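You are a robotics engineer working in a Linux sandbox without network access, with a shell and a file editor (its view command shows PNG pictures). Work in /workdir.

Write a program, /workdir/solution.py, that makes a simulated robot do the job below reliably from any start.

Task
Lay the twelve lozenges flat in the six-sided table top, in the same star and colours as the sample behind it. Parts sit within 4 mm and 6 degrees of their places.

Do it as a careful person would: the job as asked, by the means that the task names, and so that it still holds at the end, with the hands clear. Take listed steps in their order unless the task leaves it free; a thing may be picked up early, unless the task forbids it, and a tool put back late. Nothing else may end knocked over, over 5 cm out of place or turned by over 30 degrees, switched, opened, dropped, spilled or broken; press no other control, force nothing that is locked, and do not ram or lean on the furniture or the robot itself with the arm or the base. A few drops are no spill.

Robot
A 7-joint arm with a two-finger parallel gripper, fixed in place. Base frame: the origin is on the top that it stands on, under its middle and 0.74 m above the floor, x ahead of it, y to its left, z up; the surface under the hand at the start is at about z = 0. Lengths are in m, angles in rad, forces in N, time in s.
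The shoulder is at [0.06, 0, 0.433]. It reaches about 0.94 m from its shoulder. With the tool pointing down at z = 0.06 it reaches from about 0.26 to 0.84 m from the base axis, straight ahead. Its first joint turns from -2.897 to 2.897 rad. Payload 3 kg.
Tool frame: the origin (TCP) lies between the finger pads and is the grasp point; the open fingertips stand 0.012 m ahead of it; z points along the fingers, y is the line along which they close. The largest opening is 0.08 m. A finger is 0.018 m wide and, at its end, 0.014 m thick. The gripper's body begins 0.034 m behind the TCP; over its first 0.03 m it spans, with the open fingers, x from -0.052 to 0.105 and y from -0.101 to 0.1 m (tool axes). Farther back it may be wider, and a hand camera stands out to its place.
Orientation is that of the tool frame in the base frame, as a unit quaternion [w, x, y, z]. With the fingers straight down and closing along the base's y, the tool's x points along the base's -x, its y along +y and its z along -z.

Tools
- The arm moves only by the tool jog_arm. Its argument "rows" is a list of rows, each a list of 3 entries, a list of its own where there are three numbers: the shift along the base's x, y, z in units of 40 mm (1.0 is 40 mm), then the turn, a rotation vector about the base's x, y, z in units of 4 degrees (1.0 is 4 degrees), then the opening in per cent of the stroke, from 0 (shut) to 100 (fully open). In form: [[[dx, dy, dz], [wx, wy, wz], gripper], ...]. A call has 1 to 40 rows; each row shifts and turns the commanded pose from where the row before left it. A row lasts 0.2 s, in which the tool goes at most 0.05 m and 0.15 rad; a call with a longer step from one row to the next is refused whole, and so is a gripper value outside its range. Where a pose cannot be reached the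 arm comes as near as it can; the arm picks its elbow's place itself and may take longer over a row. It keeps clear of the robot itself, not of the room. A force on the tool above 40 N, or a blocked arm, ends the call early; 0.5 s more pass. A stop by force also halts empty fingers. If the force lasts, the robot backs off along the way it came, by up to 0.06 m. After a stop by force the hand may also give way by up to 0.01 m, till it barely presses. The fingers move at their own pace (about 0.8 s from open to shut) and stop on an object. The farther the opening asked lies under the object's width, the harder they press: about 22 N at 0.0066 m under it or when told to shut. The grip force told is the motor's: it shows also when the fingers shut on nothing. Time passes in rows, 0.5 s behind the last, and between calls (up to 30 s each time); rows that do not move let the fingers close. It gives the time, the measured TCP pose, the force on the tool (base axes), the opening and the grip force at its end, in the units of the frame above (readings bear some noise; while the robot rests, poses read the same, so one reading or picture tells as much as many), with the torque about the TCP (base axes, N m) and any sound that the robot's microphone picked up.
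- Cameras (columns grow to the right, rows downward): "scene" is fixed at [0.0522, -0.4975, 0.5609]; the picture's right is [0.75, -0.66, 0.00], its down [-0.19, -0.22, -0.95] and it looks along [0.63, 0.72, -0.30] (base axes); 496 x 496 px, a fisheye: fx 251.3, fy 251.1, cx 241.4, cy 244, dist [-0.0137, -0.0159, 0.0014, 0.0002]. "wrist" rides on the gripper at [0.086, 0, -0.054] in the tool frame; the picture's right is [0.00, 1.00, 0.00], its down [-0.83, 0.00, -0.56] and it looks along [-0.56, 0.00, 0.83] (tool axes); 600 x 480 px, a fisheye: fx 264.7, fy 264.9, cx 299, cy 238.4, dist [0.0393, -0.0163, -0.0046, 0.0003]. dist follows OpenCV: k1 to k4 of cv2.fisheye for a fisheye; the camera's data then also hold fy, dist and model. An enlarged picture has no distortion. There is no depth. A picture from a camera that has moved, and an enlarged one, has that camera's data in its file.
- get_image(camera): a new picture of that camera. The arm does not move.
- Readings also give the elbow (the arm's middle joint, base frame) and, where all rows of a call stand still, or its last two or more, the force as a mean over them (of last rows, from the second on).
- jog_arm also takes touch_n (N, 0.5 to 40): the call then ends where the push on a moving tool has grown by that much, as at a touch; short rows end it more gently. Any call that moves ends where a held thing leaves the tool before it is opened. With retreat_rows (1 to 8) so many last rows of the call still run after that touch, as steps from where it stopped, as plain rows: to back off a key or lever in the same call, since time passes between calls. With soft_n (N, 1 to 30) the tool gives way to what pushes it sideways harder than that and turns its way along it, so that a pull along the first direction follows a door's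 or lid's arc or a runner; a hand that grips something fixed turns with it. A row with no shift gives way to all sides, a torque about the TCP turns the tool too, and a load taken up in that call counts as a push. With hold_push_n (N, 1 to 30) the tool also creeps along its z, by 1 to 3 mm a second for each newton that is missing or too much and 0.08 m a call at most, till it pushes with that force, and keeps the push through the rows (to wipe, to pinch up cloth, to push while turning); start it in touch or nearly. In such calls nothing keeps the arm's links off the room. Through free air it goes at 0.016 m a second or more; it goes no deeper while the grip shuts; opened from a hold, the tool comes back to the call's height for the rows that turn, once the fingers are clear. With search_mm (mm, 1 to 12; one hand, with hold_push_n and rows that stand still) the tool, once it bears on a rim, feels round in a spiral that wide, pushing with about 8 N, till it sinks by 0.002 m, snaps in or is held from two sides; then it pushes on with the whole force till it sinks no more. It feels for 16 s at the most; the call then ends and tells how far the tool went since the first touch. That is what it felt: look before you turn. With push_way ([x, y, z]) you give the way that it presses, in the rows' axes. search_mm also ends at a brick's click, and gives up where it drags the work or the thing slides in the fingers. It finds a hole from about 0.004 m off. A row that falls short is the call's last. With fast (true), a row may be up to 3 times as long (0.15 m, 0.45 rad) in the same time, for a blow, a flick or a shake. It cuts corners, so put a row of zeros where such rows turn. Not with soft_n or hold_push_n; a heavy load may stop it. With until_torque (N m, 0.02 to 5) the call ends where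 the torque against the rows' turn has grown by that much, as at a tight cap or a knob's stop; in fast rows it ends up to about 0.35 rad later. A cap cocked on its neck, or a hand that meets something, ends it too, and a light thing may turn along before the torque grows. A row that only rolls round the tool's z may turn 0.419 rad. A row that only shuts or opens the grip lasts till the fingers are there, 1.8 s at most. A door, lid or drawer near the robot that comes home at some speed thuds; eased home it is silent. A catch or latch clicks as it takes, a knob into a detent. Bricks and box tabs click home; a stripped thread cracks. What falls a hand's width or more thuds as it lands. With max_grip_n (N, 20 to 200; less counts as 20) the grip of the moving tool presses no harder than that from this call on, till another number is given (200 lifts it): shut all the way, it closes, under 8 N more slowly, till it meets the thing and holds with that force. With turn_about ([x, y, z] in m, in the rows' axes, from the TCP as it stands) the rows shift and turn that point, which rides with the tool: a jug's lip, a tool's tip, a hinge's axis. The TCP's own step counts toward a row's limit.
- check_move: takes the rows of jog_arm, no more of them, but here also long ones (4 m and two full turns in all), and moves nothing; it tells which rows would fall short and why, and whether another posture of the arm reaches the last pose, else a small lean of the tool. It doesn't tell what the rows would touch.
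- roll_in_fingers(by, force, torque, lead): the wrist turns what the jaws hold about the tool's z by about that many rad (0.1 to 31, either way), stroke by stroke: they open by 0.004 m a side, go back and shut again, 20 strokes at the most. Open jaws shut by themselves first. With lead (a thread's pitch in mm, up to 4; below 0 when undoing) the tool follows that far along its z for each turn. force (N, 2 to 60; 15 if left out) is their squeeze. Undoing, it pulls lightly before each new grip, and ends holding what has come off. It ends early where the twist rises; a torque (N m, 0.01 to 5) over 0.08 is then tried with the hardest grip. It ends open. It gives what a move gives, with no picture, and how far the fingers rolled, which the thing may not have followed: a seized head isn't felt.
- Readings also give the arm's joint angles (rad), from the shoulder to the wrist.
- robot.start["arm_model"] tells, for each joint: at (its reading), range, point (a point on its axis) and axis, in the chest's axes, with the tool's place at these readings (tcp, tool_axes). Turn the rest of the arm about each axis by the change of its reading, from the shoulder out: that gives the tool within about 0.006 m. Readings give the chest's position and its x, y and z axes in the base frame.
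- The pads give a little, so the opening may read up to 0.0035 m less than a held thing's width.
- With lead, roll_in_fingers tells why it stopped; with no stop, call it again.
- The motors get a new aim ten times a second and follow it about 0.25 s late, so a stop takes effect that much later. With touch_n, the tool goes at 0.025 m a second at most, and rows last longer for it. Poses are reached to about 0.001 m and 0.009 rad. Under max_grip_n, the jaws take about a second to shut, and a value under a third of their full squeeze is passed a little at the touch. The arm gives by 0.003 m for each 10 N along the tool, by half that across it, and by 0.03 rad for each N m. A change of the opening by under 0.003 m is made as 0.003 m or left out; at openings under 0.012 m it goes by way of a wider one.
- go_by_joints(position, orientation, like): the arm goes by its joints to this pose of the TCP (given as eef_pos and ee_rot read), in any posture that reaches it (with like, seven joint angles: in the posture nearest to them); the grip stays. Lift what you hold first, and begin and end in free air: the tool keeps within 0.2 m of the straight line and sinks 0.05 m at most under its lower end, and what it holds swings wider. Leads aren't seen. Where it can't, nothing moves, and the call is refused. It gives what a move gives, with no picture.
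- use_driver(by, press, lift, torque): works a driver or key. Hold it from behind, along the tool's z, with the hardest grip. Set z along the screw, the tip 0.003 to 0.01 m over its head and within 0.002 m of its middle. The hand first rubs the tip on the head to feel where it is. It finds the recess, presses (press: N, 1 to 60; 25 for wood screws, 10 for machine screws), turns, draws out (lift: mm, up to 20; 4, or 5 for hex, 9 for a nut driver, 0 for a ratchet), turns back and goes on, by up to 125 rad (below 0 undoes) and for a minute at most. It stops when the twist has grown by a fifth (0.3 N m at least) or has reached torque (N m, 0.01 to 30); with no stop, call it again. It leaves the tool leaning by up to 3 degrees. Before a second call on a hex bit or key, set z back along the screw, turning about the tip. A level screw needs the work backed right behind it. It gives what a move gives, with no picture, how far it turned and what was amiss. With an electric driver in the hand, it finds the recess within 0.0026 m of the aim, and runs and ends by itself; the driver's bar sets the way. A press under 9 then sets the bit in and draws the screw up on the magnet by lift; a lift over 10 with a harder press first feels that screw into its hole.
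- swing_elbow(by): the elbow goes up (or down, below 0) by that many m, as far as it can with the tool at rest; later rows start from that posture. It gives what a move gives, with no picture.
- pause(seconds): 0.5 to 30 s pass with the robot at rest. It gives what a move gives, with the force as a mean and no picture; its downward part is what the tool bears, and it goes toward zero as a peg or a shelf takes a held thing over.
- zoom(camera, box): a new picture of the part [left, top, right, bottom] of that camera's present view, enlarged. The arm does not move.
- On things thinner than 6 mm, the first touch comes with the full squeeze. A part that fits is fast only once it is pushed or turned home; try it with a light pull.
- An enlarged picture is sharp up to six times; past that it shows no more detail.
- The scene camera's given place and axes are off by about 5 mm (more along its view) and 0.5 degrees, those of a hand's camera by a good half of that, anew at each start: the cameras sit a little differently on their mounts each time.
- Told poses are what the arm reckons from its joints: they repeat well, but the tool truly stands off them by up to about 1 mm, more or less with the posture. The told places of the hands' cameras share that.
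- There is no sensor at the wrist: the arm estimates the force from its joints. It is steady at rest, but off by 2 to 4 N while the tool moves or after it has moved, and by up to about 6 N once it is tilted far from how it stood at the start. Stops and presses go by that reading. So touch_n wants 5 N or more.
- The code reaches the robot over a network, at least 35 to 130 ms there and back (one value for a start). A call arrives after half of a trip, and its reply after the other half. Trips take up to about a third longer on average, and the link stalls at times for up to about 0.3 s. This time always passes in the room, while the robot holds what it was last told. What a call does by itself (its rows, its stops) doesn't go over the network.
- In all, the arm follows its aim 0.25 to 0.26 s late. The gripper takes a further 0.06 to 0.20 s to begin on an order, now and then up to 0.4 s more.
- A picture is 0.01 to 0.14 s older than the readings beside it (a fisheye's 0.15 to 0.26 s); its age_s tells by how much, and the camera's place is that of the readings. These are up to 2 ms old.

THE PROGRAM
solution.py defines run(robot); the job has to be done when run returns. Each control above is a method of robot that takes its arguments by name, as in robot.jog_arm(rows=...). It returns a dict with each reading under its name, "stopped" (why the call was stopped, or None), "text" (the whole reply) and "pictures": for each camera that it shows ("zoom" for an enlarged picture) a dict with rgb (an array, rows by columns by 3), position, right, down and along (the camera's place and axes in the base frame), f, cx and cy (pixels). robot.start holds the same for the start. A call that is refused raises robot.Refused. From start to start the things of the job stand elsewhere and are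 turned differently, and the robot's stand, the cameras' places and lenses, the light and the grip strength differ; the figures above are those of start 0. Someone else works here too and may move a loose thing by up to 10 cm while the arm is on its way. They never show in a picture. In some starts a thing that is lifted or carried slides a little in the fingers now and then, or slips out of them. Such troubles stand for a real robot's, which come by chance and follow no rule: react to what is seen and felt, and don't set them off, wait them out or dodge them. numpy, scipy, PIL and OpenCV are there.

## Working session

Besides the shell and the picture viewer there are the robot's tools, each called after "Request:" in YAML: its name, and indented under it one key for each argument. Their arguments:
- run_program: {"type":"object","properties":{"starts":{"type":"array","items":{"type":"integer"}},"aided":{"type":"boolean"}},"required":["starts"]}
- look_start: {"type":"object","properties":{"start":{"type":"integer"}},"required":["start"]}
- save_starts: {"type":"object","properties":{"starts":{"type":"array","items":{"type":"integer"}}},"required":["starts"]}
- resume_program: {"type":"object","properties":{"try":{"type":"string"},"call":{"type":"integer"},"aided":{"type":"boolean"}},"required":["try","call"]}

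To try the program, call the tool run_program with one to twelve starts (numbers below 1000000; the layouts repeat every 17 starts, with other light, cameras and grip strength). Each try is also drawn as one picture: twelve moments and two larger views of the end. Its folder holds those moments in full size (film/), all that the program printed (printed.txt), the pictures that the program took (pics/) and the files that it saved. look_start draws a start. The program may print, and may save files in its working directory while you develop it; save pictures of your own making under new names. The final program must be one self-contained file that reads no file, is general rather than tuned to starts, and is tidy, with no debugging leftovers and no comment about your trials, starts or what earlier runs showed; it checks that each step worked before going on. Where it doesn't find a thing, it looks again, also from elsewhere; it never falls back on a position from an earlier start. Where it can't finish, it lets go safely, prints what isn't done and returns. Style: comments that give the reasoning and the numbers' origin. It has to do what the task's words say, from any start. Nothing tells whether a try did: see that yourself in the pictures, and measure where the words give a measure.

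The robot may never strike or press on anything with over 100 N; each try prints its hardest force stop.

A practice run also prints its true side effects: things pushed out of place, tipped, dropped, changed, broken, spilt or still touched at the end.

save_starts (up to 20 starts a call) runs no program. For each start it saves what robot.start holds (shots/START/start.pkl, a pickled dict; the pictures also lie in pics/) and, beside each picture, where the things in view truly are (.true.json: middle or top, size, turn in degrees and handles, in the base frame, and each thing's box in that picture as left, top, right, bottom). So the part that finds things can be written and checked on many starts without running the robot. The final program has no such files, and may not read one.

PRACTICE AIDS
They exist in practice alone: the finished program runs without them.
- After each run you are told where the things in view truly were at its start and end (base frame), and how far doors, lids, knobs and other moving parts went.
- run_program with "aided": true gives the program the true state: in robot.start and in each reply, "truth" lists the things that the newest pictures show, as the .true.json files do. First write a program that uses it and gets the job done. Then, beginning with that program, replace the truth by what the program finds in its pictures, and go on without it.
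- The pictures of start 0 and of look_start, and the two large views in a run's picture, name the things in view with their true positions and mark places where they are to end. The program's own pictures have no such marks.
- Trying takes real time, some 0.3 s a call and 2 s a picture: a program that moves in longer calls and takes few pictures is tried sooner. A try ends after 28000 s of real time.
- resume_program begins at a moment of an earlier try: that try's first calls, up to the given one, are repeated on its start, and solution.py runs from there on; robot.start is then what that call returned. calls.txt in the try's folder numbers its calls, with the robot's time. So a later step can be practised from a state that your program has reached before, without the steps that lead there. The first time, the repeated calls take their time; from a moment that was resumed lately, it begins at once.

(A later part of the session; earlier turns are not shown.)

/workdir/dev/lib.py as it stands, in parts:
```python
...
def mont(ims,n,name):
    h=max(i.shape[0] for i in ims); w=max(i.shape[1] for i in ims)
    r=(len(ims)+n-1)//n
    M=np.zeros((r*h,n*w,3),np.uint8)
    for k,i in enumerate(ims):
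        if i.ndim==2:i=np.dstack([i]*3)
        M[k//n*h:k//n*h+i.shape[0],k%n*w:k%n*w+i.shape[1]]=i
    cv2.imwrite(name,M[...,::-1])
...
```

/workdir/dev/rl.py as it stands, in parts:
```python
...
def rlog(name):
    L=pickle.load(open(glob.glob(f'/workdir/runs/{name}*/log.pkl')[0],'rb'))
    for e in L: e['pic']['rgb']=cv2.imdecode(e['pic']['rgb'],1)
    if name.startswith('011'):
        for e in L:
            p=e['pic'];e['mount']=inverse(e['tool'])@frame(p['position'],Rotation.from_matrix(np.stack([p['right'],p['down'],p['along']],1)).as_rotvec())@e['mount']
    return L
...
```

Request:
run_program:
  starts: [14,2,0,6]
  aided: true

```text
start 14: the program crashed; ended at 563 s after 540 calls; force stops 0; side effects: none; picture: runs/013_start14/film.png
truly, at the start (base frame, m): maple lozenge middle [0.038, 0.306, 0.009], turned -23.0 degrees; maple lozenge middle [0.46, 0.036, 0.009], turned 21.0 degrees; maple lozenge middle [0.083, 0.578, 0.009], turned -53.0 degrees; maple lozenge middle [0.436, -0.188, 0.009], turned -74.0 degrees; maple lozenge middle [0.188, 0.469, 0.009], turned -49.0 degrees; maple lozenge middle [0.58, -0.09, 0.009], turned 37.0 degrees; walnut lozenge middle [0.106, 0.389, 0.009], turned 20.0 degrees; cherry lozenge middle [0.58, 0.199, 0.009], turned -59.0 degrees; walnut lozenge middle [0.365, -0.069, 0.009], turned -40.0 degrees; cherry lozenge middle [0.01, 0.484, 0.009], turned 30.0 degrees; walnut lozenge middle [0.677, 0.023, 0.009], turned -36.0 degrees; sample middle [0.446, 0.45, 0.144], turned -51.0 degrees; table top middle [0.286, 0.216, 0.01], turned -45.0 degrees
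truly, at the end (base frame, m): maple lozenge middle [0.376, 0.24, 0.017], turned -75.0 degrees; maple lozenge middle [0.262, 0.126, 0.017], turned -15.0 degrees; maple lozenge middle [0.219, 0.282, 0.017], turned -135.0 degrees; maple lozenge middle [0.196, 0.191, 0.017], turned 105.0 degrees; maple lozenge middle [0.309, 0.306, 0.017], turned -15.0 degrees; maple lozenge middle [0.351, 0.149, 0.017], turned 45.0 degrees; walnut lozenge middle [0.106, 0.389, 0.009], turned 20.0 degrees; cherry lozenge middle [0.519, -0.026, 0.009], turned -60.0 degrees; walnut lozenge middle [0.247, 0.178, 0.017], turned 45.0 degrees; cherry lozenge middle [0.01, 0.484, 0.009], turned 30.0 degrees; walnut lozenge middle [0.522, -0.023, 0.026], turned 0.0 degrees; cherry lozenge middle [0.233, 0.229, 0.017], turned -15.0 degrees
as was asked; the commanded pos [0.309, 0.3047, 0.0371] [1.0, -0.4, 0.8] 0.0 [0.9, 0.65, 0.02, 2.58, 0.14, -0.09, -0.52]
    recheck #98 [-0.7, -0.6, 0.0] yaw 0.0 sup [[1.0, 1.0]] T-est [-0.0, -0.2, 0.5] yaw -0.1 tilt 0 anchor [0.7, 0.2, 0.5, 1.1, -0.5, -0.6] j [0.47, -0.01, 2.65]
take wood 0 r 0.755 az 122 roll 141 lean 2 call 531 t=532 checks 231
    recheck #99 [0.0, 0.0, 0.0] yaw 0.0 sup [[0.0, 0.2]] T-est [340.8, -160.3, -18.0] yaw -16.5 tilt 0  j [1.4, 0.65, 0.84]
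Looking again: a lozenge is not where it was expected.
     swing [1.03, 0.74, 0.87, 2.55, -1.15, 0.7, -1.63] [1.2, 0.63, 0.74, 2.57, -0.99, 0.58, -1.72]
end t=563 calls 539 pics 100
Traceback (most recent call last):
  File "solution.py", line 1295, in run
    try: _run(R())
         ~~~~^^^^^
  File "solution.py", line 1198, in run
    done = job.work()
  File "solution.py", line 1180, in work
    self.survey(lost)
    ~~~~~~~~~~~^^^^^^
  File "solution.py", line 1239, in new
    def new(self,*a,**k): return fn(old,self,*a,**k)
                                 ~~^^^^^^^^^^^^^^^^^
  File "solution.py", line 1258, in survey
    S.setdefault('m0',self.arm.mount.copy());S['job']=self;t=_tm.time();n=len(LOG);old(self,*a);B=self.bench
                                                                                   ~~~^^^^^^^^^
  File "solution.py", line 924, in survey
    self.rise()
    ~~~~~~~~~^^
  File "solution.py", line 913, in rise
    self.arm.untwist()
    ~~~~~~~~~~~~~~~~^^
  File "solution.py", line 773, in untwist
    self._read(self.robot.go_by_joints(position=goal[:3, 3].tolist(), orientation=[w, *xyz],
               ~~~~~~~~~~~~~~~~~~~~~~~^^^^^^^^^^^^^^^^^^^^^^^^^^^^^^^^^^^^^^^^^^^^^^^^^^^^^^
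  File "solution.py", line 1225, in go_by_joints
    b=js();r=robot.go_by_joints(**k);S['r']=r;S['n']+=1;print('     UNTWIST',b,js());return r
             ~~~~~~~~~~~~~~~~~~^^^^^
Refused: it found no way there; nothing moved

start 2: the program ran to its end; ended at 559 s after 497 calls; force stops 0; side effects: none; picture: runs/013_start2/film.png
truly, at the start (base frame, m): maple lozenge middle [0.143, 0.381, 0.009], turned -74.0 degrees; maple lozenge middle [0.35, 0.0, 0.009], turned -25.0 degrees; maple lozenge middle [0.519, 0.663, 0.009], turned -119.0 degrees; maple lozenge middle [0.218, -0.172, 0.009], turned -105.0 degrees; maple lozenge middle [0.457, 0.512, 0.009], turned -105.0 degrees; maple lozenge middle [0.346, -0.108, 0.009], turned -1.0 degrees; walnut lozenge middle [0.316, 0.508, 0.009], turned -25.0 degrees; cherry lozenge middle [0.455, -0.012, 0.009], turned -93.0 degrees; walnut lozenge middle [0.204, -0.001, 0.009], turned -115.0 degrees; cherry lozenge middle [0.387, 0.672, 0.009], turned 4.0 degrees; walnut lozenge middle [0.557, -0.032, 0.009], turned -99.0 degrees; cherry lozenge middle [0.129, 0.55, 0.009], turned -135.0 degrees; table top middle [0.355, 0.25, 0.01], turned -90.0 degrees; sample middle [0.633, 0.342, 0.144], turned -96.0 degrees
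truly, at the end (base frame, m): maple lozenge middle [0.274, 0.203, 0.017], turned -60.0 degrees; maple lozenge middle [0.355, 0.157, 0.017], turned 0.0 degrees; maple lozenge middle [0.435, 0.297, 0.017], turned -60.0 degrees; maple lozenge middle [0.354, 0.343, 0.017], turned 0.0 degrees; maple lozenge middle [0.273, 0.296, 0.017], turned -120.0 degrees; maple lozenge middle [0.436, 0.203, 0.017], turned 60.0 degrees; walnut lozenge middle [0.301, 0.25, 0.017], turned 0.0 degrees; cherry lozenge middle [0.409, 0.25, 0.017], turned 0.0 degrees; walnut lozenge middle [0.381, 0.297, 0.017], turned -120.0 degrees; cherry lozenge middle [0.327, 0.297, 0.017], turned -60.0 degrees; walnut lozenge middle [0.381, 0.204, 0.017], turned -60.0 degrees; cherry lozenge middle [0.327, 0.203, 0.017], turned -120.0 degrees; table top middle [0.354, 0.25, 0.01], turned -90.0 degrees; sample middle [0.633, 0.342, 0.144], turned -96.0 degrees
] yaw 0.2 tilt 0 anchor [0.1, -0.4, 0.3, 1.6, -1.1, -1.0]
    held #92 w 51.9 change [0.2, 0.1, -0.1] [0.2, -0.2, 0.3] sup [[1.0, 1.0], [0.6, 0.75]] tilt 0.3 T-est [-0.2, -0.1, 0.6] yaw 0.3 tilt 0 anchor [-0.2, -0.3, 0.1, 0.2, 1.0, 0.2]
    recheck #93 [0.2, 0.6, 0.0] yaw -0.3 sup [[0.6, 0.9]] T-est [-1.2, -0.5, 0.5] yaw 0.4 tilt 0 anchor [0.1, -0.2, 0.2, 1.1, -1.8, -0.1] j [0.5, -0.08, 2.54]
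take wood 1 r 0.149 az 1 roll 34 lean 25 call 430 t=463 checks 135
    recheck #94 [0.5, 0.5, 0.0] yaw -0.7 sup [[1.0, 1.0]] T-est [-0.7, 0.1, 0.5] yaw 0.6 tilt 0  j [0.38, -0.42, 2.96]
    held #95 w 52.1 change [0.1, -0.1, 0.1] [0.2, 0.1, -0.1] sup [[1.0, 1.0], [1.0, 1.0]] tilt 0.1 T-est [-0.6, -0.1, 0.3] yaw 0.7 tilt 0 
  lay cell 2 off 217.3 room 8.5 call 438
     swing [0.84, 0.39, -0.43, 2.96, 0.17, 0.35, -0.37] [0.57, 0.35, -0.28, 2.96, -0.18, 0.35, -0.14]
    held #96 w 52.1 change [1.0, -0.3, 0.8] [0.5, -3.3, 0.1] sup [[0.75, 0.94], [1.0, 1.0]] tilt 3.3 T-est [-0.6, -0.0, -0.2] yaw 0.4 tilt 0 
    recheck #97 [-0.0, 1.7, 0.0] yaw -0.3 sup [[1.0, 1.0]] T-est [-0.3, -0.2, 0.5] yaw 0.3 tilt 0  j [0.73, 0.08, 1.94]
take wood 1 r 0.474 az 81 roll 9 lean -0 call 447 t=489 checks 138
    recheck #98 [0.0, -0.1, -0.0] yaw 0.1 sup [[1.0, 1.0]] T-est [-0.4, -0.0, 0.5] yaw 0.2 tilt 0  j [0.55, 0.07, 2.41]
    held #99 w 51.9 change [-1.2, -0.1, 0.6] [-0.2, 0.2, -0.1] sup [[1.0, 1.0], [1.0, 1.0]] tilt 0.5 T-est [0.5, -0.5, 0.1] yaw 0.1 tilt 0 
  lay cell 7 off 0.0 room 0.8 call 455
    held #100 w 51.9 change [-0.1, 0.0, -0.1] [0.1, 0.1, 0.1] sup [[0.8, 0.95], [1.0, 1.0]] tilt 0.3 T-est [-1.1, 0.1, 0.1] yaw 0.3 tilt 0 anchor [-0.4, -0.1, 0.2, -0.7, -0.6, -0.4]
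    held #101 w 51.9 change [0.2, 0.0, -0.2] [-0.2, 0.3, 0.1] sup [[0.8, 0.95], [0.8, 0.95]] tilt 0.3 T-est [-0.6, -0.9, -0.2] yaw 0.3 tilt 0 anchor [-0.0, 0.0, 0.2, -0.5, -0.8, -0.5]
    recheck #102 [0.6, 1.4, 0.0] yaw 0.9 sup [[0.6, 0.85]] T-est [-1.4, -1.5, 0.5] yaw -0.8 tilt 0 anchor [0.0, -0.0, 0.4, -0.1, -1.2, -0.5] j [0.51, -0.04, 2.53]
survey (0,) pics 103-113 call 494 t=548 pieces 12 [6, 3, 3] kinds 000000212121 open 0 minsup 0.93 tray [354.7, 250.1] -0.19 mount [0.5, -2.8, -3.1, -4.3, -2.0, -4.1] real 43
   cells 0:1.0/0.3 1:0.7/0.1 2:0.9/0.5 3:0.5/0.1 4:0.9/-0.0 5:0.7/-0.2 6:0.7/0.4 7:1.3/0.1 8:1.8/0.2 9:1.5/0.8 10:1.0/0.3 11:0.9/-0.9
     swing [0.28, 0.26, 0.37, 2.69, -0.24, 0.46, -2.43] [0.28, 0.26, 0.37, 2.69, -0.24, 0.47, -2.43]
All twelve lozenges lie in their places.
end t=559 calls 497 pics 114

start 0: the program ran to its end; ended at 917 s after 1633 calls; force stops 0; side effects: none; picture: runs/013_start0/film.png
truly, at the start (base frame, m): maple lozenge middle [0.389, 0.224, 0.009], turned -82.0 degrees; maple lozenge middle [0.248, -0.247, 0.009], turned -69.0 degrees; maple lozenge middle [0.806, 0.12, 0.009], turned -172.0 degrees; maple lozenge middle [0.034, -0.282, 0.009], turned -166.0 degrees; maple lozenge middle [0.678, 0.04, 0.009], turned -147.0 degrees; maple lozenge middle [0.143, -0.352, 0.009], turned 64.0 degrees; walnut lozenge middle [0.525, 0.148, 0.009], turned -47.0 degrees; cherry lozenge middle [0.467, -0.346, 0.009], turned -155.0 degrees; walnut lozenge middle [0.178, -0.157, 0.009], turned -141.0 degrees; cherry lozenge middle [0.706, 0.215, 0.009], turned -44.0 degrees; walnut lozenge middle [0.248, -0.445, 0.009], turned -143.0 degrees; cherry lozenge middle [0.544, 0.297, 0.009], turned -178.0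 degrees; table top middle [0.428, -0.074, 0.01], turned -135.0 degrees; sample middle [0.703, -0.224, 0.144], turned -122.0 degrees
truly, at the end (base frame, m): maple lozenge middle [0.451, -0.164, 0.017], turned -165.0 degrees; maple lozenge middle [0.493, -0.008, 0.017], turned -45.0 degrees; maple lozenge middle [0.403, 0.017, 0.017], turned -165.0 degrees; maple lozenge middle [0.518, -0.098, 0.017], turned -105.0 degrees; maple lozenge middle [0.337, -0.05, 0.017], turned -105.0 degrees; maple lozenge middle [0.361, -0.14, 0.017], turned 135.0 degrees; walnut lozenge middle [0.389, -0.037, 0.017], turned -45.0 degrees; cherry lozenge middle [0.375, -0.089, 0.017], turned -165.0 degrees; walnut lozenge middle [0.478, -0.061, 0.032], turned -165.0 degrees; cherry lozenge middle [0.465, -0.112, 0.017], turned -45.0 degrees; walnut lozenge middle [0.414, -0.126, 0.017], turned -105.0 degrees; cherry lozenge middle [0.442, -0.023, 0.017], turned 75.0 degrees; table top middle [0.427, -0.074, 0.01], turned -135.0 degrees; sample middle [0.703, -0.224, 0.144], turned -122.0 degrees
.6/-0.1 6:0.6/0.6 8:1.7/-0.4 9:1.1/0.6 10:1.2/-0.4 11:0.7/-0.6
     swing [-0.94, 0.31, 0.64, 2.68, -0.45, 0.5, -2.28] [-0.68, 0.26, 0.42, 2.69, -0.27, 0.47, -2.41]
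survey (0,) pics 125-135 call 843 t=673 pieces 12 [6, 3, 3] kinds 000000212121 open 1 minsup 0.84 tray [427.4, -74.0] -44.89 mount [-0.4, 3.6, -1.5, 6.8, 2.2, -3.0] real 54
   odd piece wood 1 [479.8, -65.9, 39.9] yaw 15.0 tilt 37.1 sup 0.98 T-est [-0.4, -0.0, -1.1] yaw -0.0 tilt 37
   cells 0:0.7/-0.1 1:0.8/-0.0 2:0.6/-0.0 3:0.5/0.2 4:0.6/-0.1 5:0.8/-0.2 6:0.6/-0.7 8:1.3/-0.7 9:1.1/0.5 10:1.3/-0.4 11:0.8/-0.6
     swing [-1.32, 0.48, 0.95, 2.64, -0.78, 0.62, -2.05] [-0.83, 0.29, 0.55, 2.68, -0.36, 0.49, -2.34]
survey (0,) pics 136-146 call 1054 t=744 pieces 12 [6, 3, 3] kinds 000000212121 open 1 minsup 0.83 tray [426.6, -73.8] -45.00 mount [-0.2, 3.6, 2.4, 7.1, 1.0, -1.9] real 53
   odd piece wood 1 [479.2, -65.8, 39.3] yaw 14.9 tilt 37.0 sup 0.96 T-est [0.2, -0.1, -0.5] yaw 0.1 tilt 37
   cells 0:0.7/0.0 1:0.8/-0.1 2:0.6/0.0 3:0.5/0.2 4:0.6/-0.1 5:0.7/-0.1 6:0.6/-0.6 8:1.6/-0.4 9:1.1/0.5 10:1.3/-0.5 11:0.7/-0.6
     swing [-1.35, 0.5, 0.97, 2.64, -0.82, 0.64, -2.02] [-0.92, 0.31, 0.62, 2.68, -0.43, 0.5, -2.29]
survey (0,) pics 147-157 call 1265 t=815 pieces 12 [6, 3, 3] kinds 000000212121 open 2 minsup 0.82 tray [426.6, -73.8] -44.89 mount [0.1, 3.8, 2.5, 7.9, 0.6, -4.2] real 48
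   odd piece wood 1 [517.1, -97.9, 25.1] yaw 75.2 tilt 0.0 sup 0.92 T-est [0.9, -0.1, 0.4] yaw -0.2 tilt 0
   odd piece wood 0 [840.5, 527.0, 38.5] yaw 133.7 tilt 22.1 sup 1.00 T-est [-345.2, -532.7, -13.6] yaw 1.3 tilt 0
   cells 1:0.7/-0.1 2:0.6/0.0 3:0.5/0.2 4:0.6/-0.1 5:0.7/-0.1 6:0.8/0.8 8:1.7/-0.4 9:1.1/0.6 10:1.3/-0.4 11:0.7/-0.7
     swing [-1.31, 0.47, 0.94, 2.64, -0.78, 0.62, -2.06] [-0.78, 0.28, 0.5, 2.68, -0.33, 0.48, -2.37]
survey (0,) pics 158-168 call 1462 t=885 pieces 12 [6, 3, 3] kinds 000000212121 open 2 minsup 0.82 tray [426.7, -74.1] -45.02 mount [0.7, 3.5, 1.8, 6.1, -0.8, -1.4] real 45
   odd piece wood 1 [517.2, -98.5, 25.1] yaw 75.0 tilt 0.0 sup 0.93 T-est [0.8, 0.5, 0.4] yaw -0.0 tilt 0
   odd piece wood 0 [847.3, 521.2, 39.9] yaw 136.0 tilt 23.3 sup 1.00 T-est [-351.9, -526.9, -15.1] yaw -1.0 tilt 0
   cells 1:0.8/-0.1 2:0.6/-0.0 3:0.5/0.2 4:0.6/-0.1 5:0.7/-0.1 6:0.6/0.7 8:1.3/-0.7 9:1.1/0.6 10:1.3/-0.5 11:0.8/-0.5
     swing [-1.34, 0.48, 0.96, 2.64, -0.8, 0.63, -2.03] [-0.83, 0.29, 0.55, 2.68, -0.38, 0.49, -2.33]
Not done: 2 of the twelve places are not filled.
end t=917 calls 1633 pics 169

start 6: the program ran to its end; ended at 556 s after 445 calls; force stops 1, the hardest at 40 N; side effects: none; picture: runs/013_start6/film.png
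truly, at the start (base frame, m): maple lozenge middle [0.209, 0.293, 0.009], turned -49.0 degrees; maple lozenge middle [0.35, -0.2, 0.009], turned -25.0 degrees; maple lozenge middle [0.591, 0.406, 0.009], turned -85.0 degrees; maple lozenge middle [0.146, -0.319, 0.009], turned -81.0 degrees; maple lozenge middle [0.463, 0.295, 0.009], turned -109.0 degrees; maple lozenge middle [0.273, -0.34, 0.009], turned -6.0 degrees; walnut lozenge middle [0.35, 0.3, 0.009], turned -25.0 degrees; cherry lozenge middle [0.469, -0.238, 0.009], turned -67.0 degrees; walnut lozenge middle [0.143, -0.172, 0.009], turned -67.0 degrees; cherry lozenge middle [0.397, 0.442, 0.009], turned -44.0 degrees; walnut lozenge middle [0.573, -0.341, 0.009], turned -91.0 degrees; cherry lozenge middle [0.155, 0.448, 0.009], turned 95.0 degrees; sample middle [0.631, 0.058, 0.144], turned -94.0 degrees; table top middle [0.355, 0.05, 0.01], turned -90.0 degrees
truly, at the end (base frame, m): maple lozenge middle [0.435, 0.097, 0.017], turned -60.0 degrees; maple lozenge middle [0.354, -0.043, 0.017], turned 0.0 degrees; maple lozenge middle [0.435, 0.004, 0.017], turned -119.0 degrees; maple lozenge middle [0.273, 0.003, 0.017], turned -60.0 degrees; maple lozenge middle [0.274, 0.097, 0.017], turned -120.0 degrees; maple lozenge middle [0.354, 0.144, 0.017], turned 0.0 degrees; walnut lozenge middle [0.38, 0.003, 0.017], turned -60.0 degrees; cherry lozenge middle [0.327, 0.097, 0.017], turned -60.0 degrees; walnut lozenge middle [0.381, 0.097, 0.017], turned -120.0 degrees; cherry lozenge middle [0.408, 0.051, 0.017], turned 0.0 degrees; walnut lozenge middle [0.3, 0.05, 0.017], turned 0.0 degrees; cherry lozenge middle [0.327, 0.003, 0.017], turned 60.0 degrees; sample middle [0.631, 0.058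, 0.144], turned -94.0 degrees; table top middle [0.354, 0.05, 0.01], turned -90.0 degrees
.2, -5.9, -5.5, 8.7] real 75
   cells 0:0.8/0.1 1:0.8/0.0 2:0.6/0.3 3:0.5/0.1 4:0.9/-0.2 5:1.7/1.1 8:0.8/-0.2 9:1.2/0.5 10:1.0/0.3 11:1.0/0.3
take wood 1 r 0.440 az 54 roll -51 lean -0 call 372 t=447 checks 83
    recheck #90 [-0.8, -0.1, -0.1] yaw 0.1 sup [[1.0, 1.0]] T-est [1.5, 0.1, 0.4] yaw -0.3 tilt 0  j [0.54, -0.22, 2.48]
    held #91 w 52.1 change [-1.6, -0.6, 2.2] [-0.3, 0.7, 0.0] sup [[0.4, 0.85], [1.0, 1.0]] tilt 0.8 T-est [-0.9, 0.6, 1.1] yaw 0.3 tilt 0 
  lay cell 7 off 0.0 room 1.4 call 380
    held #92 w 52.1 change [-0.2, -0.1, 0.2] [0.0, -0.4, -0.0] sup [[0.8, 0.95], [0.8, 0.95]] tilt 0.5 T-est [-0.4, 0.1, 0.6] yaw 0.0 tilt 1 anchor [-1.1, 0.1, 1.5, -2.8, -1.7, 0.1]
    held #93 w 52.1 change [0.2, -0.0, 0.2] [-0.1, -0.2, -0.1] sup [[1.0, 1.0], [0.8, 0.95]] tilt 0.5 T-est [0.1, -0.3, -0.1] yaw -0.0 tilt 0 anchor [-0.9, 0.2, 1.5, -4.1, -2.2, -0.2]
    recheck #94 [0.6, 1.1, 0.0] yaw 1.0 sup [[1.0, 1.0]] T-est [-1.0, -1.1, 0.5] yaw -1.0 tilt 0 anchor [-0.5, 0.2, 1.6, -2.6, -1.8, -1.7] j [0.43, 0.11, 2.8]
take wood 2 r 0.555 az 53 roll -66 lean -0 call 393 t=480 checks 87
    recheck #95 [-0.7, -0.1, -0.0] yaw -0.5 sup [[1.0, 1.0]] T-est [0.7, 0.9, 0.4] yaw -0.3 tilt 0  j [0.73, -0.4, 2.09]
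    held #96 w 52.1 change [-1.1, -0.6, 1.2] [-0.0, 0.5, -0.1] sup [[1.0, 1.0], [1.0, 1.0]] tilt 0.8 T-est [-0.0, 0.9, 1.0] yaw -0.4 tilt 0 
  lay cell 6 off 0.0 room 0.4 call 401
     swing [1.35, 0.72, -0.38, 2.1, 0.64, 0.43, 0.72] [1.25, 0.7, -0.28, 2.11, 0.5, 0.4, 0.8]
    held #97 w 52.1 change [-0.2, -0.1, 0.4] [-0.3, -0.3, -0.1] sup [[1.0, 1.0], [1.0, 1.0]] tilt 0.5 T-est [-0.9, -0.1, 0.5] yaw 0.3 tilt 1 anchor [-0.5, 0.3, 1.3, -2.2, -1.6, -1.0]
    held #98 w 52.1 change [0.7, 0.1, -0.3] [0.2, -0.2, 0.2] sup [[1.0, 1.0], [0.8, 0.95]] tilt 0.3 T-est [0.4, -0.0, 0.5] yaw 0.1 tilt 0 anchor [-0.2, 0.2, 1.4, -4.6, -1.5, -1.9]
    recheck #99 [-0.3, 0.5, 0.0] yaw -0.2 sup [[1.0, 1.0]] T-est [-0.3, 0.7, 0.5] yaw 0.3 tilt 0 anchor [-0.4, 0.2, 1.3, -3.0, -0.9, -0.9] j [0.43, 0.02, 2.78]
survey (0,) pics 100-110 call 442 t=544 pieces 12 [6, 3, 3] kinds 000000212121 open 0 minsup 0.94 tray [354.3, 49.5] -0.13 mount [1.4, 0.3, 0.3, -4.7, -4.8, 11.4] real 54
   cells 0:0.8/0.1 1:0.8/0.1 2:0.6/0.3 3:0.5/0.1 4:0.9/-0.2 5:1.7/0.8 6:0.6/0.3 7:1.1/-0.3 8:1.3/-0.4 9:1.3/0.5 10:1.1/0.3 11:1.0/-0.1
     swing [-0.29, 0.26, 0.39, 2.69, -0.25, 0.46, -2.43] [-0.29, 0.26, 0.39, 2.69, -0.25, 0.46, -2.43]
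All twelve lozenges lie in their places.
end t=556 calls 445 pics 111
```

```bash
cd /workdir; grep -v "^    held\|^    recheck" runs/013_start14/printed.txt | cut -c1-190 | head -90
```

```text
survey (0,) pics 0-10 call 28 t=40 pieces 12 [6, 3, 3] kinds 000000212121 open 12 minsup 0.98 tray [285.9, 215.5] 45.04 mount [-1.6, 0.1, -2.2, -4.6, -3.0, 2.0] real 64
take wood 0 r 0.420 az -27 roll -18 lean 0 call 43 t=40 checks 19
     swing [0.33, 0.24, 0.37, 2.72, -0.23, 0.45, -2.44] [0.33, 0.24, 0.37, 2.72, -0.23, 0.45, -2.43]
  lay cell 9 off 27.3 room 8.5 call 52
     swing [0.0, 0.54, -0.29, 2.51, 0.92, 0.18, -0.38] [-0.14, 0.51, -0.18, 2.53, 0.74, 0.13, -0.24]
slide by 44.5 call 63
     [call 78] stop: stopped in row 5: the force on the tool changed by as much as was asked; the commanded pos [0.2489, 0.2056, 0.038] [0.5, 0.2, 0.0] 0.0 [0.83, 0.65, -0.21, 2.77, -0.8, -0
take wood 0 r 0.401 az 5 roll 45 lean 4 call 85 t=97 checks 35
  lay cell 3 off 0.0 room 3.1 call 93
take wood 0 r 0.578 az 88 roll 9 lean -0 call 107 t=122 checks 40
     swing [0.3, 0.4, 0.37, 3.0, 0.61, -0.17, -0.22] [0.3, 0.4, 0.37, 3.0, 0.61, -0.17, -0.22]
  lay cell 1 off 0.0 room 3.1 call 116
take wood 0 r 0.528 az -10 roll 17 lean -0 call 130 t=148 checks 45
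  lay cell 4 off 0.0 room 2.8 call 138
take wood 0 r 0.487 az 75 roll 27 lean -0 call 152 t=172 checks 50
  lay cell 0 off 0.0 room 3.1 call 160
     [call 162] stop: stopped in row 10: the held thing left the tool; the commanded pose is now the measured on [0.3113, 0.3022, 0.0906] [0.0, -0.4, 0.0] 0.0 [0.84, 0.46, 0.0, 2.66, -0.14, 
Looking again: the arm did not get to where it was sent.
survey (0,) pics 35-45 call 190 t=226 pieces 12 [6, 3, 3] kinds 000000212121 open 8 minsup 0.70 tray [285.3, 215.2] 44.93 mount [-1.8, -0.1, -2.6, -5.7, -2.1, 1.6] real 50
   odd piece wood 0 [309.7, 303.0, 25.0] yaw 164.9 tilt 0.0 sup 0.70 T-est [2.3, -6.0, 0.5] yaw -6.9 tilt 0
   cells 0:3.3/-0.0 1:0.7/-0.1 2:1.3/0.3 3:2.0/-0.3 4:1.5/-0.0
slide by 3.3 call 190
     swing [-0.08, 0.32, 0.71, 2.7, -0.52, 0.5, -2.23] [0.14, 0.27, 0.53, 2.71, -0.37, 0.46, -2.34]
     [call 198] stop: stopped in row 5: the force on the tool changed by as much as was asked; the commanded pos [0.3118, 0.2973, 0.0372] [-0.7, 0.5, 0.5] 0.0 [0.88, 0.65, -0.01, 2.59, -0.03
slide by 2.3 call 202
     [call 208] stop: stopped in row 5: the force on the tool changed by as much as was asked; the commanded pos [0.3104, 0.3052, 0.0371] [0.2, 0.0, 2.0] 0.0 [0.87, 0.65, -0.01, 2.57, -0.07,
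take wood 0 r 0.308 az 94 roll 33 lean 5 call 220 t=258 checks 69
  lay cell 5 off 0.0 room 1.4 call 228
take wood 1 r 0.313 az -13 roll 4 lean 6 call 244 t=282 checks 76
  lay cell 9 off 0.0 room 2.5 call 252
take wood 2 r 0.396 az 115 roll -30 lean -0 call 267 t=306 checks 82
  lay cell 8 off 0.0 room 1.0 call 275
take wood 2 r 0.556 az 21 roll 70 lean -0 call 288 t=328 checks 87
     swing [1.23, 0.49, -0.5, 2.85, -1.0, -0.29, -0.61] [1.15, 0.46, -0.4, 2.89, -0.8, -0.26, -0.79]
  lay cell 10 off 0.0 room 1.1 call 297
     swing [0.07, 0.7, 0.25, 2.11, -0.44, 0.38, -0.93] [0.07, 0.7, 0.25, 2.11, -0.44, 0.38, -0.93]
     [call 300] stop: stopped in row 11: the held thing left the tool; the commanded pose is now the measured on [0.2994, 0.1641, 0.0912] [-0.2, 0.3, -0.7] 0.0 [0.75, 0.42, -0.24, 2.93, -0.4
Looking again: the arm did not get to where it was sent.
survey (0,) pics 67-77 call 328 t=384 pieces 12 [6, 3, 3] kinds 000000212121 open 5 minsup 0.70 tray [284.9, 215.4] 44.92 mount [-1.8, -0.1, -1.0, -5.5, -1.9, 3.0] real 94
   odd piece wood 2 [296.6, 187.4, 34.4] yaw 105.1 tilt 26.1 sup 1.00 T-est [1.1, 1.0, 0.3] yaw -0.1 tilt 154
   cells 0:2.2/-1.5 1:0.7/0.0 2:0.8/-0.0 3:1.7/0.1 4:1.6/-0.0 5:0.7/-0.0 8:1.2/0.2
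take wood 2 r 0.304 az 38 roll -80 lean 17 call 335 t=384 checks 100
     swing [-0.38, 0.46, 0.96, 2.67, -0.8, 0.61, -2.03] [0.16, 0.26, 0.52, 2.72, -0.35, 0.46, -2.35]
  lay cell 4 off 243.2 room 8.5 call 344
take wood 1 r 0.617 az 2 roll -9 lean 6 call 356 t=430 checks 107
  lay cell 9 off 0.0 room 0.2 call 364
     [call 371] stop: OUT OF REACH [0.2468, 0.1767, 0.0532] [0.1, 0.2, -0.1] 0.0519 [0.93, 0.57, -0.12, 2.92, -0.06, -0.26, -0.43]
Looking again: the lozenge met something on the way down.
     [call 375] stop: stopped in row 15: the force on the tool changed by as much as was asked; the commanded po [0.5204, -0.0234, 0.0408] [0.4, 0.4, 0.1] 0.0519 [-0.04, 0.69, -0.0, 2.38, 0.
survey (0,) pics 86-96 call 405 t=500 pieces 12 [6, 3, 3] kinds 000000212121 open 6 minsup 0.86 tray [285.4, 215.6] 45.10 mount [-1.6, 0.8, -2.6, -2.4, -3.1, 0.6] real 74
   odd piece wood 0 [308.8, 304.8, 25.1] yaw 163.5 tilt 0.0 sup 1.00 T-est [0.2, 0.2, 0.4] yaw -0.5 tilt 0
   odd piece wood 1 [195.0, 190.5, 25.0] yaw -74.9 tilt 0.0 sup 1.00 T-est [1.0, 0.5, 0.5] yaw -0.1 tilt 0
   odd piece wood 0 [-333.5, 646.8, 34.6] yaw 46.5 tilt 25.5 sup 0.95 T-est [340.8, -160.3, -18.0] yaw -16.5 tilt 0
   odd piece wood 1 [520.4, -23.2, 27.5] yaw 1.4 tilt 18.3 sup 0.86 T-est [0.1, 2.4, 6.5] yaw -1.4 tilt 0
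   cells 0:2.2/-1.6 1:0.7/-0.0 3:1.7/0.0 4:1.5/-0.0 5:0.8/-0.0 8:1.3/0.3 9:0.8/-0.2
slide by 2.2 call 405
     swing [-0.24, 0.38, 0.84, 2.69, -0.66, 0.54, -2.12] [0.28, 0.25, 0.42, 2.72, -0.28, 0.45, -2.4]
     [call 413] stop: stopped in row 5: the force on the tool changed by as much as was asked; the commanded pos [0.309, 0.3047, 0.0371] [1.0, -0.4, 0.8] 0.0 [0.9, 0.65, 0.02, 2.58, 0.14, -0
take wood 0 r 0.755 az 122 roll 141 lean 2 call 531 t=532 checks 231
Looking again: a lozenge is not where it was expected.
     swing [1.03, 0.74, 0.87, 2.55, -1.15, 0.7, -1.63] [1.2, 0.63, 0.74, 2.57, -0.99, 0.58, -1.72]
end t=563 calls 539 pics 100
Traceback (most recent call last):
  File "solution.py", line 1295, in run
    try: _run(R())
         ~~~~^^^^^
  File "solution.py", line 1198, in run
    done = job.work()
  File "solution.py", line 1180, in work
    self.survey(lost)
    ~~~~~~~~~~~^^^^^^
  File "solution.py", line 1239, in new
    def new(self,*a,**k): return fn(old,self,*a,**k)
                                 ~~^^^^^^^^^^^^^^^^^
  File "solution.py", line 1258, in survey
    S.setdefault('m0',self.arm.mount.copy());S['job']=self;t=_tm.time();n=len(LOG);old(self,*a);B=self.bench
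                                                                                   ~~~^^^^^^^^^
  File "solution.py", line 924, in survey
    self.rise()
    ~~~~~~~~~^^
  File "solution.py", line 913, in rise
    self.arm.untwist()
    ~~~~~~~~~~~~~~~~^^
  File "solution.py", line 773, in untwist
    self._read(self.robot.go_by_joints(position=goal[:3, 3].tolist(), orientation=[w, *xyz],
               ~~~~~~~~~~~~~~~~~~~~~~~^^^^^^^^^^^^^^^^^^^^^^^^^^^^^^^^^^^^^^^^^^^^^^^^^^^^^^
```

```bash
cd /workdir && grep -B7 -A3 "Looking again" runs/013_start0/printed.txt | cut -c1-200; echo ======; grep -B7 -A6 "Looking again" runs/013_start6/printed.txt | cut -c1-200;  echo ======; grep -B4 -A2 "Looking again" runs/013_start2/printed.txt | cut -c1-200
```

```text
take wood 1 r 0.488 az 18 roll -35 lean -0 call 185 t=206 checks 41
    recheck #46 [0.0, -0.8, 0.0] yaw -0.4 sup [[1.0, 1.0]] T-est [0.1, 0.8, 0.4] yaw 0.3 tilt 0  j [0.58, -0.19, 2.35]
    held #47 w 52.1 change [-0.2, 0.0, -0.1] [0.0, -0.3, 0.0] sup [[1.0, 1.0], [1.0, 1.0]] tilt 0.4 T-est [-0.1, 0.7, -0.4] yaw 0.3 tilt 0 
  lay cell 9 off 0.0 room 0.6 call 193
    held #48 w 52.1 change [-0.0, 0.0, 0.0] [-0.0, -0.1, 0.1] sup [[1.0, 1.0], [1.0, 1.0]] tilt 0.1 T-est [-1.9, 1.1, 0.0] yaw 0.5 tilt 0 anchor [1.5, -0.6, -0.2, 3.5, 1.0, -1.9]
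     [call 197] stop: stopped in row 10: the held thing left the tool; the commanded pose is now the measured on [0.3886, -0.0362, 0.0556] [-0.2, -1.0, -0.5] 0.0212 [-0.16, 0.57, 0.14, 2.76, 0.4, -0.1
    held #48 FAILED w 0.0212 sup [[1.0, 1.0], [1.0, 1.0]]
Looking again: the fingers do not hold a lozenge.
survey (0,) pics 49-59 call 227 t=260 pieces 12 [6, 3, 3] kinds 000000212121 open 4 minsup 0.90 tray [426.6, -74.1] -45.11 mount [0.4, 4.2, 2.5, 8.5, -1.9, -1.7] real 55
   cells 0:0.8/0.1 1:1.1/0.3 2:0.8/0.4 3:0.5/0.2 4:0.7/0.0 5:0.9/0.1 9:1.1/0.7 10:0.8/-0.8
take wood 1 r 0.482 az -67 roll -46 lean -0 call 229 t=260 checks 49
--
    held #67 w 52.1 change [0.1, 0.1, -0.2] [0.3, 0.5, -0.0] sup [[1.0, 1.0], [1.0, 1.0]] tilt 0.7 T-est [0.1, 0.7, -0.7] yaw -0.4 tilt 0 anchor [-0.8, -0.5, 0.7, 3.7, -3.4, 6.7]
    held #68 w 52.1 change [0.2, 0.0, -0.2] [0.2, -0.0, -0.2] sup [[1.0, 1.0], [0.8, 0.95]] tilt 0.1 T-est [0.8, 0.4, -0.5] yaw 0.3 tilt 1 anchor [-0.9, -0.5, 0.3, 5.5, -2.0, -3.9]
    recheck #69 [1.0, -1.6, 0.1] yaw -0.6 sup [[1.0, 1.0]] T-est [0.2, 0.1, 0.4] yaw 0.7 tilt 0 anchor [-0.7, -0.2, 0.6, 4.6, -3.0, -2.2] j [0.46, -0.04, 2.67]
take wood 2 r 0.680 az 18 roll -32 lean -0 call 272 t=321 checks 58
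    recheck #70 [0.7, 1.1, 0.0] yaw -0.7 sup [[1.0, 1.0]] T-est [-0.4, 0.6, 0.4] yaw 0.2 tilt 0  j [0.92, -0.07, 1.6]
     [call 279] stop: stopped in row 3: the held thing left the tool; the commanded pose is now the measured one [0.7062, 0.2139, 0.0902] [-0.1, -2.8, -0.3] 0.0097 [0.39, 0.92, -0.07, 1.6, 0.09, 0.63,
    held #70 FAILED w 0.0097 sup [[1.0, 1.0]]
Looking again: the fingers do not hold a lozenge.
survey (0,) pics 71-81 call 307 t=369 pieces 12 [6, 3, 3] kinds 000000212121 open 2 minsup 0.89 tray [427.0, -74.1] -44.89 mount [0.2, 2.6, 0.2, 3.9, -1.1, -2.7] real 71
   cells 0:0.8/0.0 1:0.9/-0.2 2:0.6/-0.0 3:0.5/0.2 4:0.6/-0.1 5:0.7/-0.1 8:1.6/-0.0 9:1.1/0.5 10:1.1/-0.4 11:1.2/0.1
take wood 2 r 0.730 az 17 roll -53 lean -0 call 309 t=369 checks 65
--
take wood 1 r 0.198 az -52 roll 62 lean 8 call 347 t=405 checks 85
    recheck #87 [2.0, -0.3, 0.1] yaw -0.3 sup [[1.0, 1.0]] T-est [-0.7, 0.7, 0.4] yaw -0.6 tilt 0  j [0.43, -0.33, 3.03]
    held #88 w 52.3 change [1.0, -0.6, -1.2] [0.0, -0.3, 0.2] sup [[1.0, 1.0], [1.0, 1.0]] tilt 0.4 T-est [-0.9, 0.4, -1.9] yaw -0.3 tilt 0 
  lay cell 2 off 177.4 room 8.5 call 355
     swing [-0.02, 0.43, -0.34, 3.02, 0.55, -0.02, -1.07] [-0.03, 0.43, -0.34, 3.02, 0.55, -0.02, -1.07]
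    held #89 w 52.3 change [0.1, 0.0, -0.1] [-0.2, 0.2, 0.0] sup [[0.8, 0.95], [1.0, 1.0]] tilt 0.4 T-est [-0.6, 0.8, -1.8] yaw -0.3 tilt 0 
     [call 360] stop: stopped in row 19: the force on the tool changed by as much as was asked; the commanded po [0.4598, 0.1891, 0.0225] [-0.9, 0.1, -0.8] 0.0523 [0.77, 0.77, -0.25, 2.21, 0.37, 0.52,
Looking again: the lozenge met something on the way down.
     [call 365] stop: stopped in row 19: the force on the tool changed by as much as was asked; the commanded po [0.458, 0.1865, 0.0217] [0.1, -1.9, -1.4] 0.0525 [0.55, 0.74, -0.02, 2.39, 0.5, 0.02, -
survey (0,) pics 90-100 call 395 t=473 pieces 12 [6, 3, 3] kinds 000000212121 open 1 minsup 0.88 tray [427.2, -73.7] -44.88 mount [1.4, 3.4, 2.0, 5.6, -4.9, -2.5] real 40
   cells 0:0.6/0.1 1:0.8/-0.2 2:0.6/-0.0 3:0.4/0.2 4:0.5/-0.1 5:0.5/-0.1 6:0.2/-0.1 8:1.6/0.0 9:1.2/0.6 10:1.3/-0.5 11:0.9/-0.6
take wood 1 r 0.437 az 25 roll 5 lean 0 call 398 t=473 checks 96
    recheck #101 [-0.1, -0.8, 0.0] yaw -0.2 sup [[1.0, 1.0]] T-est [0.0, 1.2, 0.4] yaw -0.3 tilt 0  j [0.53, -0.19, 2.49]
    held #102 w 52.1 change [-0.5, -0.1, 0.0] [-0.0, -0.3, -0.2] sup [[1.0, 1.0], [1.0, 1.0]] tilt 0.6 T-est [-0.2, 0.8, -0.1] yaw 0.5 tilt 0 
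  lay cell 7 off 0.0 room 0.4 call 406
     [call 408] stop: stopped in row 10: the held thing left the tool; the commanded pose is now the measured on [0.4801, -0.0605, 0.0901] [-0.9, -1.8, -0.7] 0.0 [0.35, 0.55, -0.32, 2.49, 0.9, 0.21, -
Looking again: the arm did not get to where it was sent.
     swing [0.49, 0.49, -0.48, 2.61, 0.7, 0.42, -0.38] [0.36, 0.46, -0.37, 2.62, 0.57, 0.38, -0.29]
survey (0,) pics 103-113 call 437 t=534 pieces 12 [6, 3, 3] kinds 000000212121 open 2 minsup 0.83 tray [426.5, -73.9] -44.90 mount [0.2, 4.0, 3.3, 8.2, -0.3, -2.2] real 64
   odd piece wood 1 [517.2, -98.2, 25.1] yaw 75.1 tilt 0.0 sup 0.93 T-est [0.8, 0.2, 0.4] yaw -0.1 tilt 0
======
    recheck #63 [0.5, 0.1, 0.0] yaw 0.3 sup [[1.0, 1.0]] T-est [-0.4, 0.2, 0.5] yaw -0.1 tilt 0  j [0.4, -0.04, 2.98]
    held #64 w 52.1 change [0.3, -0.4, 2.3] [-0.2, 0.3, -0.1] sup [[1.0, 1.0], [1.0, 1.0]] tilt 0.3 T-est [0.1, -0.3, 0.7] yaw -0.1 tilt 1 
  lay cell 7 off 0.0 room 0.8 call 279
     swing [-1.97, 0.44, 0.29, 2.91, -1.46, 0.12, -1.67] [-1.68, 0.41, 0.06, 2.94, -1.3, 0.0, -1.77]
    held #65 w 51.8 change [-1.3, -0.8, 4.1] [0.4, -0.8, 0.7] sup [[0.6, 0.8], [1.0, 1.0]] tilt 1.1 T-est [1.5, 1.7, -0.8] yaw 0.9 tilt 3 anchor [1.0, -0.1, 0.2, 5.1, 5.6, -1.3]
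    held #66 w 51.8 change [1.1, -0.1, -0.2] [0.1, 0.8, 0.2] sup [[0.2, 0.75], [0.2, 0.3]] tilt 1.1 T-est [0.2, 0.8, -0.6] yaw 1.1 tilt 4 anchor [0.6, -0.1, -0.1, 5.7, -1.0, 1.5]
     [call 287] stop: stopped in row 3: the force on the tool changed by as much as was asked; the commanded pos [0.3859, 0.0978, 0.0519] [-2.5, -0.6, -0.4] 0.0518 [-0.62, 0.75, 0.66, 2.52, -1.29, 0.5
Looking again: the lozenge met something on the way down.
     [call 292] stop: stopped in row 18: the force on the tool changed by as much as was asked; the commanded po [0.3088, 0.3711, 0.0284] [-0.7, -0.4, 0.8] 0.0521 [0.14, 0.92, 0.61, 2.26, -1.45, 0.47,
     swing [-0.08, 0.69, 0.82, 2.56, -1.08, 0.64, 1.21] [0.65, 0.44, 0.24, 2.64, -0.37, 0.34, 0.72]
survey (0,) pics 67-77 call 323 t=378 pieces 12 [6, 3, 3] kinds 000000212121 open 2 minsup 0.93 tray [354.6, 49.7] -0.16 mount [1.6, 0.2, -1.3, -5.9, -5.8, 11.8] real 48
   cells 0:0.8/0.1 1:0.8/0.1 2:0.6/0.3 3:0.4/0.0 4:0.9/-0.2 5:1.8/1.1 8:0.9/-0.2 9:1.3/0.5 10:1.1/0.3 11:1.1/0.2
take wood 1 r 0.446 az 56 roll -27 lean -0 call 326 t=378 checks 73
     swing [-0.34, 0.25, 0.44, 2.72, -0.28, 0.46, -2.4] [-0.34, 0.25, 0.44, 2.72, -0.28, 0.46, -2.39]
    recheck #78 [-0.4, 0.4, 0.0] yaw 0.2 sup [[1.0, 1.0]] T-est [-1.0, 0.2, 0.4] yaw 0.4 tilt 0  j [0.52, -0.02, 2.5]
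     [call 334] stop: stopped in row 3: the held thing left the tool; the commanded pose is now the measured one [0.3079, 0.3711, 0.0908] [-1.1, 0.9, 0.0] 0.0211 [1.02, 0.51, -0.02, 2.5, 0.09, 0.14, 0
    held #78 FAILED w 0.0211 sup [[1.0, 1.0]]
Looking again: the fingers do not hold a lozenge.
     [call 338] stop: stopped in row 17: the force on the tool passed its limit at 40 N (the readings are from a [0.3099, 0.372, 0.0295] [-1.2, -1.2, 0.6] 0.0 [1.0, 0.71, -0.0, 2.41, 0.09, 0.02, 0.39]
survey (0,) pics 79-89 call 369 t=447 pieces 12 [6, 3, 3] kinds 000000212121 open 2 minsup 0.96 tray [354.2, 49.8] -0.05 mount [1.7, -0.1, 0.2, -5.9, -5.5, 8.7] real 75
   cells 0:0.8/0.1 1:0.8/0.0 2:0.6/0.3 3:0.5/0.1 4:0.9/-0.2 5:1.7/1.1 8:0.8/-0.2 9:1.2/0.5 10:1.0/0.3 11:1.0/0.3
take wood 1 r 0.440 az 54 roll -51 lean -0 call 372 t=447 checks 83
    recheck #90 [-0.8, -0.1, -0.1] yaw 0.1 sup [[1.0, 1.0]] T-est [1.5, 0.1, 0.4] yaw -0.3 tilt 0  j [0.54, -0.22, 2.48]
    held #91 w 52.1 change [-1.6, -0.6, 2.2] [-0.3, 0.7, 0.0] sup [[0.4, 0.85], [1.0, 1.0]] tilt 0.8 T-est [-0.9, 0.6, 1.1] yaw 0.3 tilt 0 
======
  lay cell 2 off 154.8 room 8.5 call 173
     swing [1.18, 1.16, -0.25, 1.26, 0.15, 0.47, 0.43] [1.18, 1.16, -0.25, 1.26, 0.15, 0.47, 0.43]
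    held #40 w 52.2 change [0.1, 0.0, -0.1] [0.2, 0.0, 0.1] sup [[1.0, 1.0], [1.0, 1.0]] tilt 0.1 T-est [-0.0, -0.5, -0.7] yaw -0.7 tilt 0 
     [call 178] stop: OUT OF REACH [0.1438, 0.3788, 0.0596] [-0.6, -0.3, -1.3] 0.0522 [1.19, 0.7, 0.1, 2.72, -0.07, -0.57, -0.26]
Looking again: the lozenge met something on the way down.
     [call 183] stop: stopped in row 13: the force on the tool changed by as much as was asked; the commanded po [0.4543, -0.0162, 0.0481] [-0.2, 0.1, -0.9] 0.0521 [-0.04, 0.61, 0.01, 2.6, 0.04, -0.08
survey (0,) pics 41-51 call 213 t=244 pieces 12 [6, 3, 3] kinds 000000212121 open 7 minsup 0.93 tray [354.3, 250.0] 0.07 mount [0.3, -2.6, -2.6, -2.6, -1.0, -7.4] real 70
--
    recheck #71 [-0.1, 1.0, 0.0] yaw 1.3 sup [[1.0, 1.0]] T-est [-0.5, 0.1, 0.5] yaw -1.4 tilt 0 anchor [-0.9, -0.2, -0.2, 1.3, -2.9, -0.3] j [0.46, 0.02, 2.65]
take wood 2 r 0.736 az 64 roll -27 lean 2 call 305 t=354 checks 76
    recheck #72 [-4.9, 9.2, -6.4] yaw -1.3 sup [[0.8, 0.95]] T-est [5.2, 2.2, -3.4] yaw -0.7 tilt 0  j [1.11, 0.01, 1.21]
    held #72 FAILED w 0.0 sup [[0.8, 0.95]]
Looking again: the fingers do not hold a lozenge.
survey (0,) pics 73-83 call 342 t=406 pieces 12 [6, 3, 3] kinds 000000212121 open 3 minsup 0.94 tray [354.5, 250.0] -0.07 mount [0.5, -2.6, -2.5, -2.8, -2.2, -5.7] real 78
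   cells 0:0.9/-0.1 1:1.0/0.1 2:0.9/0.1 3:0.5/-0.0 4:0.9/0.0 5:0.7/-0.1 9:0.8/0.9 10:1.0/0.2 11:1.0/-1.3
```

```bash
cd /workdir/dev && grep -A2 "^survey" ../runs/013_start2/printed.txt | cut -c1-170 | head -12; python - <<'EOF'
from rl import *
A=rlog('013_start0');B=rlog('013_start14');C=rlog('013_start2')
ims=[A[i]['pic']['rgb'] for i in (110,111,112)]+[B[i]['pic']['rgb'] for i in (74,76)]+[C[72]['pic']['rgb']]
mont(ims,3,'/tmp/v/a.png')
EOF
```

```text
survey (0,) pics 0-10 call 28 t=38 pieces 12 [6, 3, 3] kinds 000000212121 open 12 minsup 0.98 tray [355.0, 250.4] 0.11 mount [0.7, -2.8, -3.5, -3.0, -2.0, -8.4] real 60
take wood 0 r 0.390 az 78 roll -2 lean -0 call 31 t=38 checks 7
     swing [0.34, 0.35, 0.32, 2.51, -0.22, 0.55, -2.44] [0.34, 0.35, 0.32, 2.51, -0.22, 0.55, -2.44]
--
survey (0,) pics 41-51 call 213 t=244 pieces 12 [6, 3, 3] kinds 000000212121 open 7 minsup 0.93 tray [354.3, 250.0] 0.07 mount [0.3, -2.6, -2.6, -2.6, -1.0, -7.4] real 70
   odd piece wood 2 [386.3, 659.3, 27.2] yaw 6.2 tilt 1.8 sup 1.00 T-est [0.8, 13.0, -9.7] yaw -2.2 tilt 0
   odd piece wood 0 [452.5, -15.5, 34.6] yaw 59.0 tilt 0.5 sup 1.00 T-est [-0.6, -0.5, -0.1] yaw 0.0 tilt 0
--
survey (0,) pics 73-83 call 342 t=406 pieces 12 [6, 3, 3] kinds 000000212121 open 3 minsup 0.94 tray [354.5, 250.0] -0.07 mount [0.5, -2.6, -2.5, -2.8, -2.2, -5.7] real 7
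   cells 0:0.9/-0.1 1:1.0/0.1 2:0.9/0.1 3:0.5/-0.0 4:0.9/0.0 5:0.7/-0.1 9:0.8/0.9 10:1.0/0.2 11:1.0/-1.3
take wood 2 r 0.762 az 66 roll -21 lean -0 call 345 t=406 checks 84
--
```

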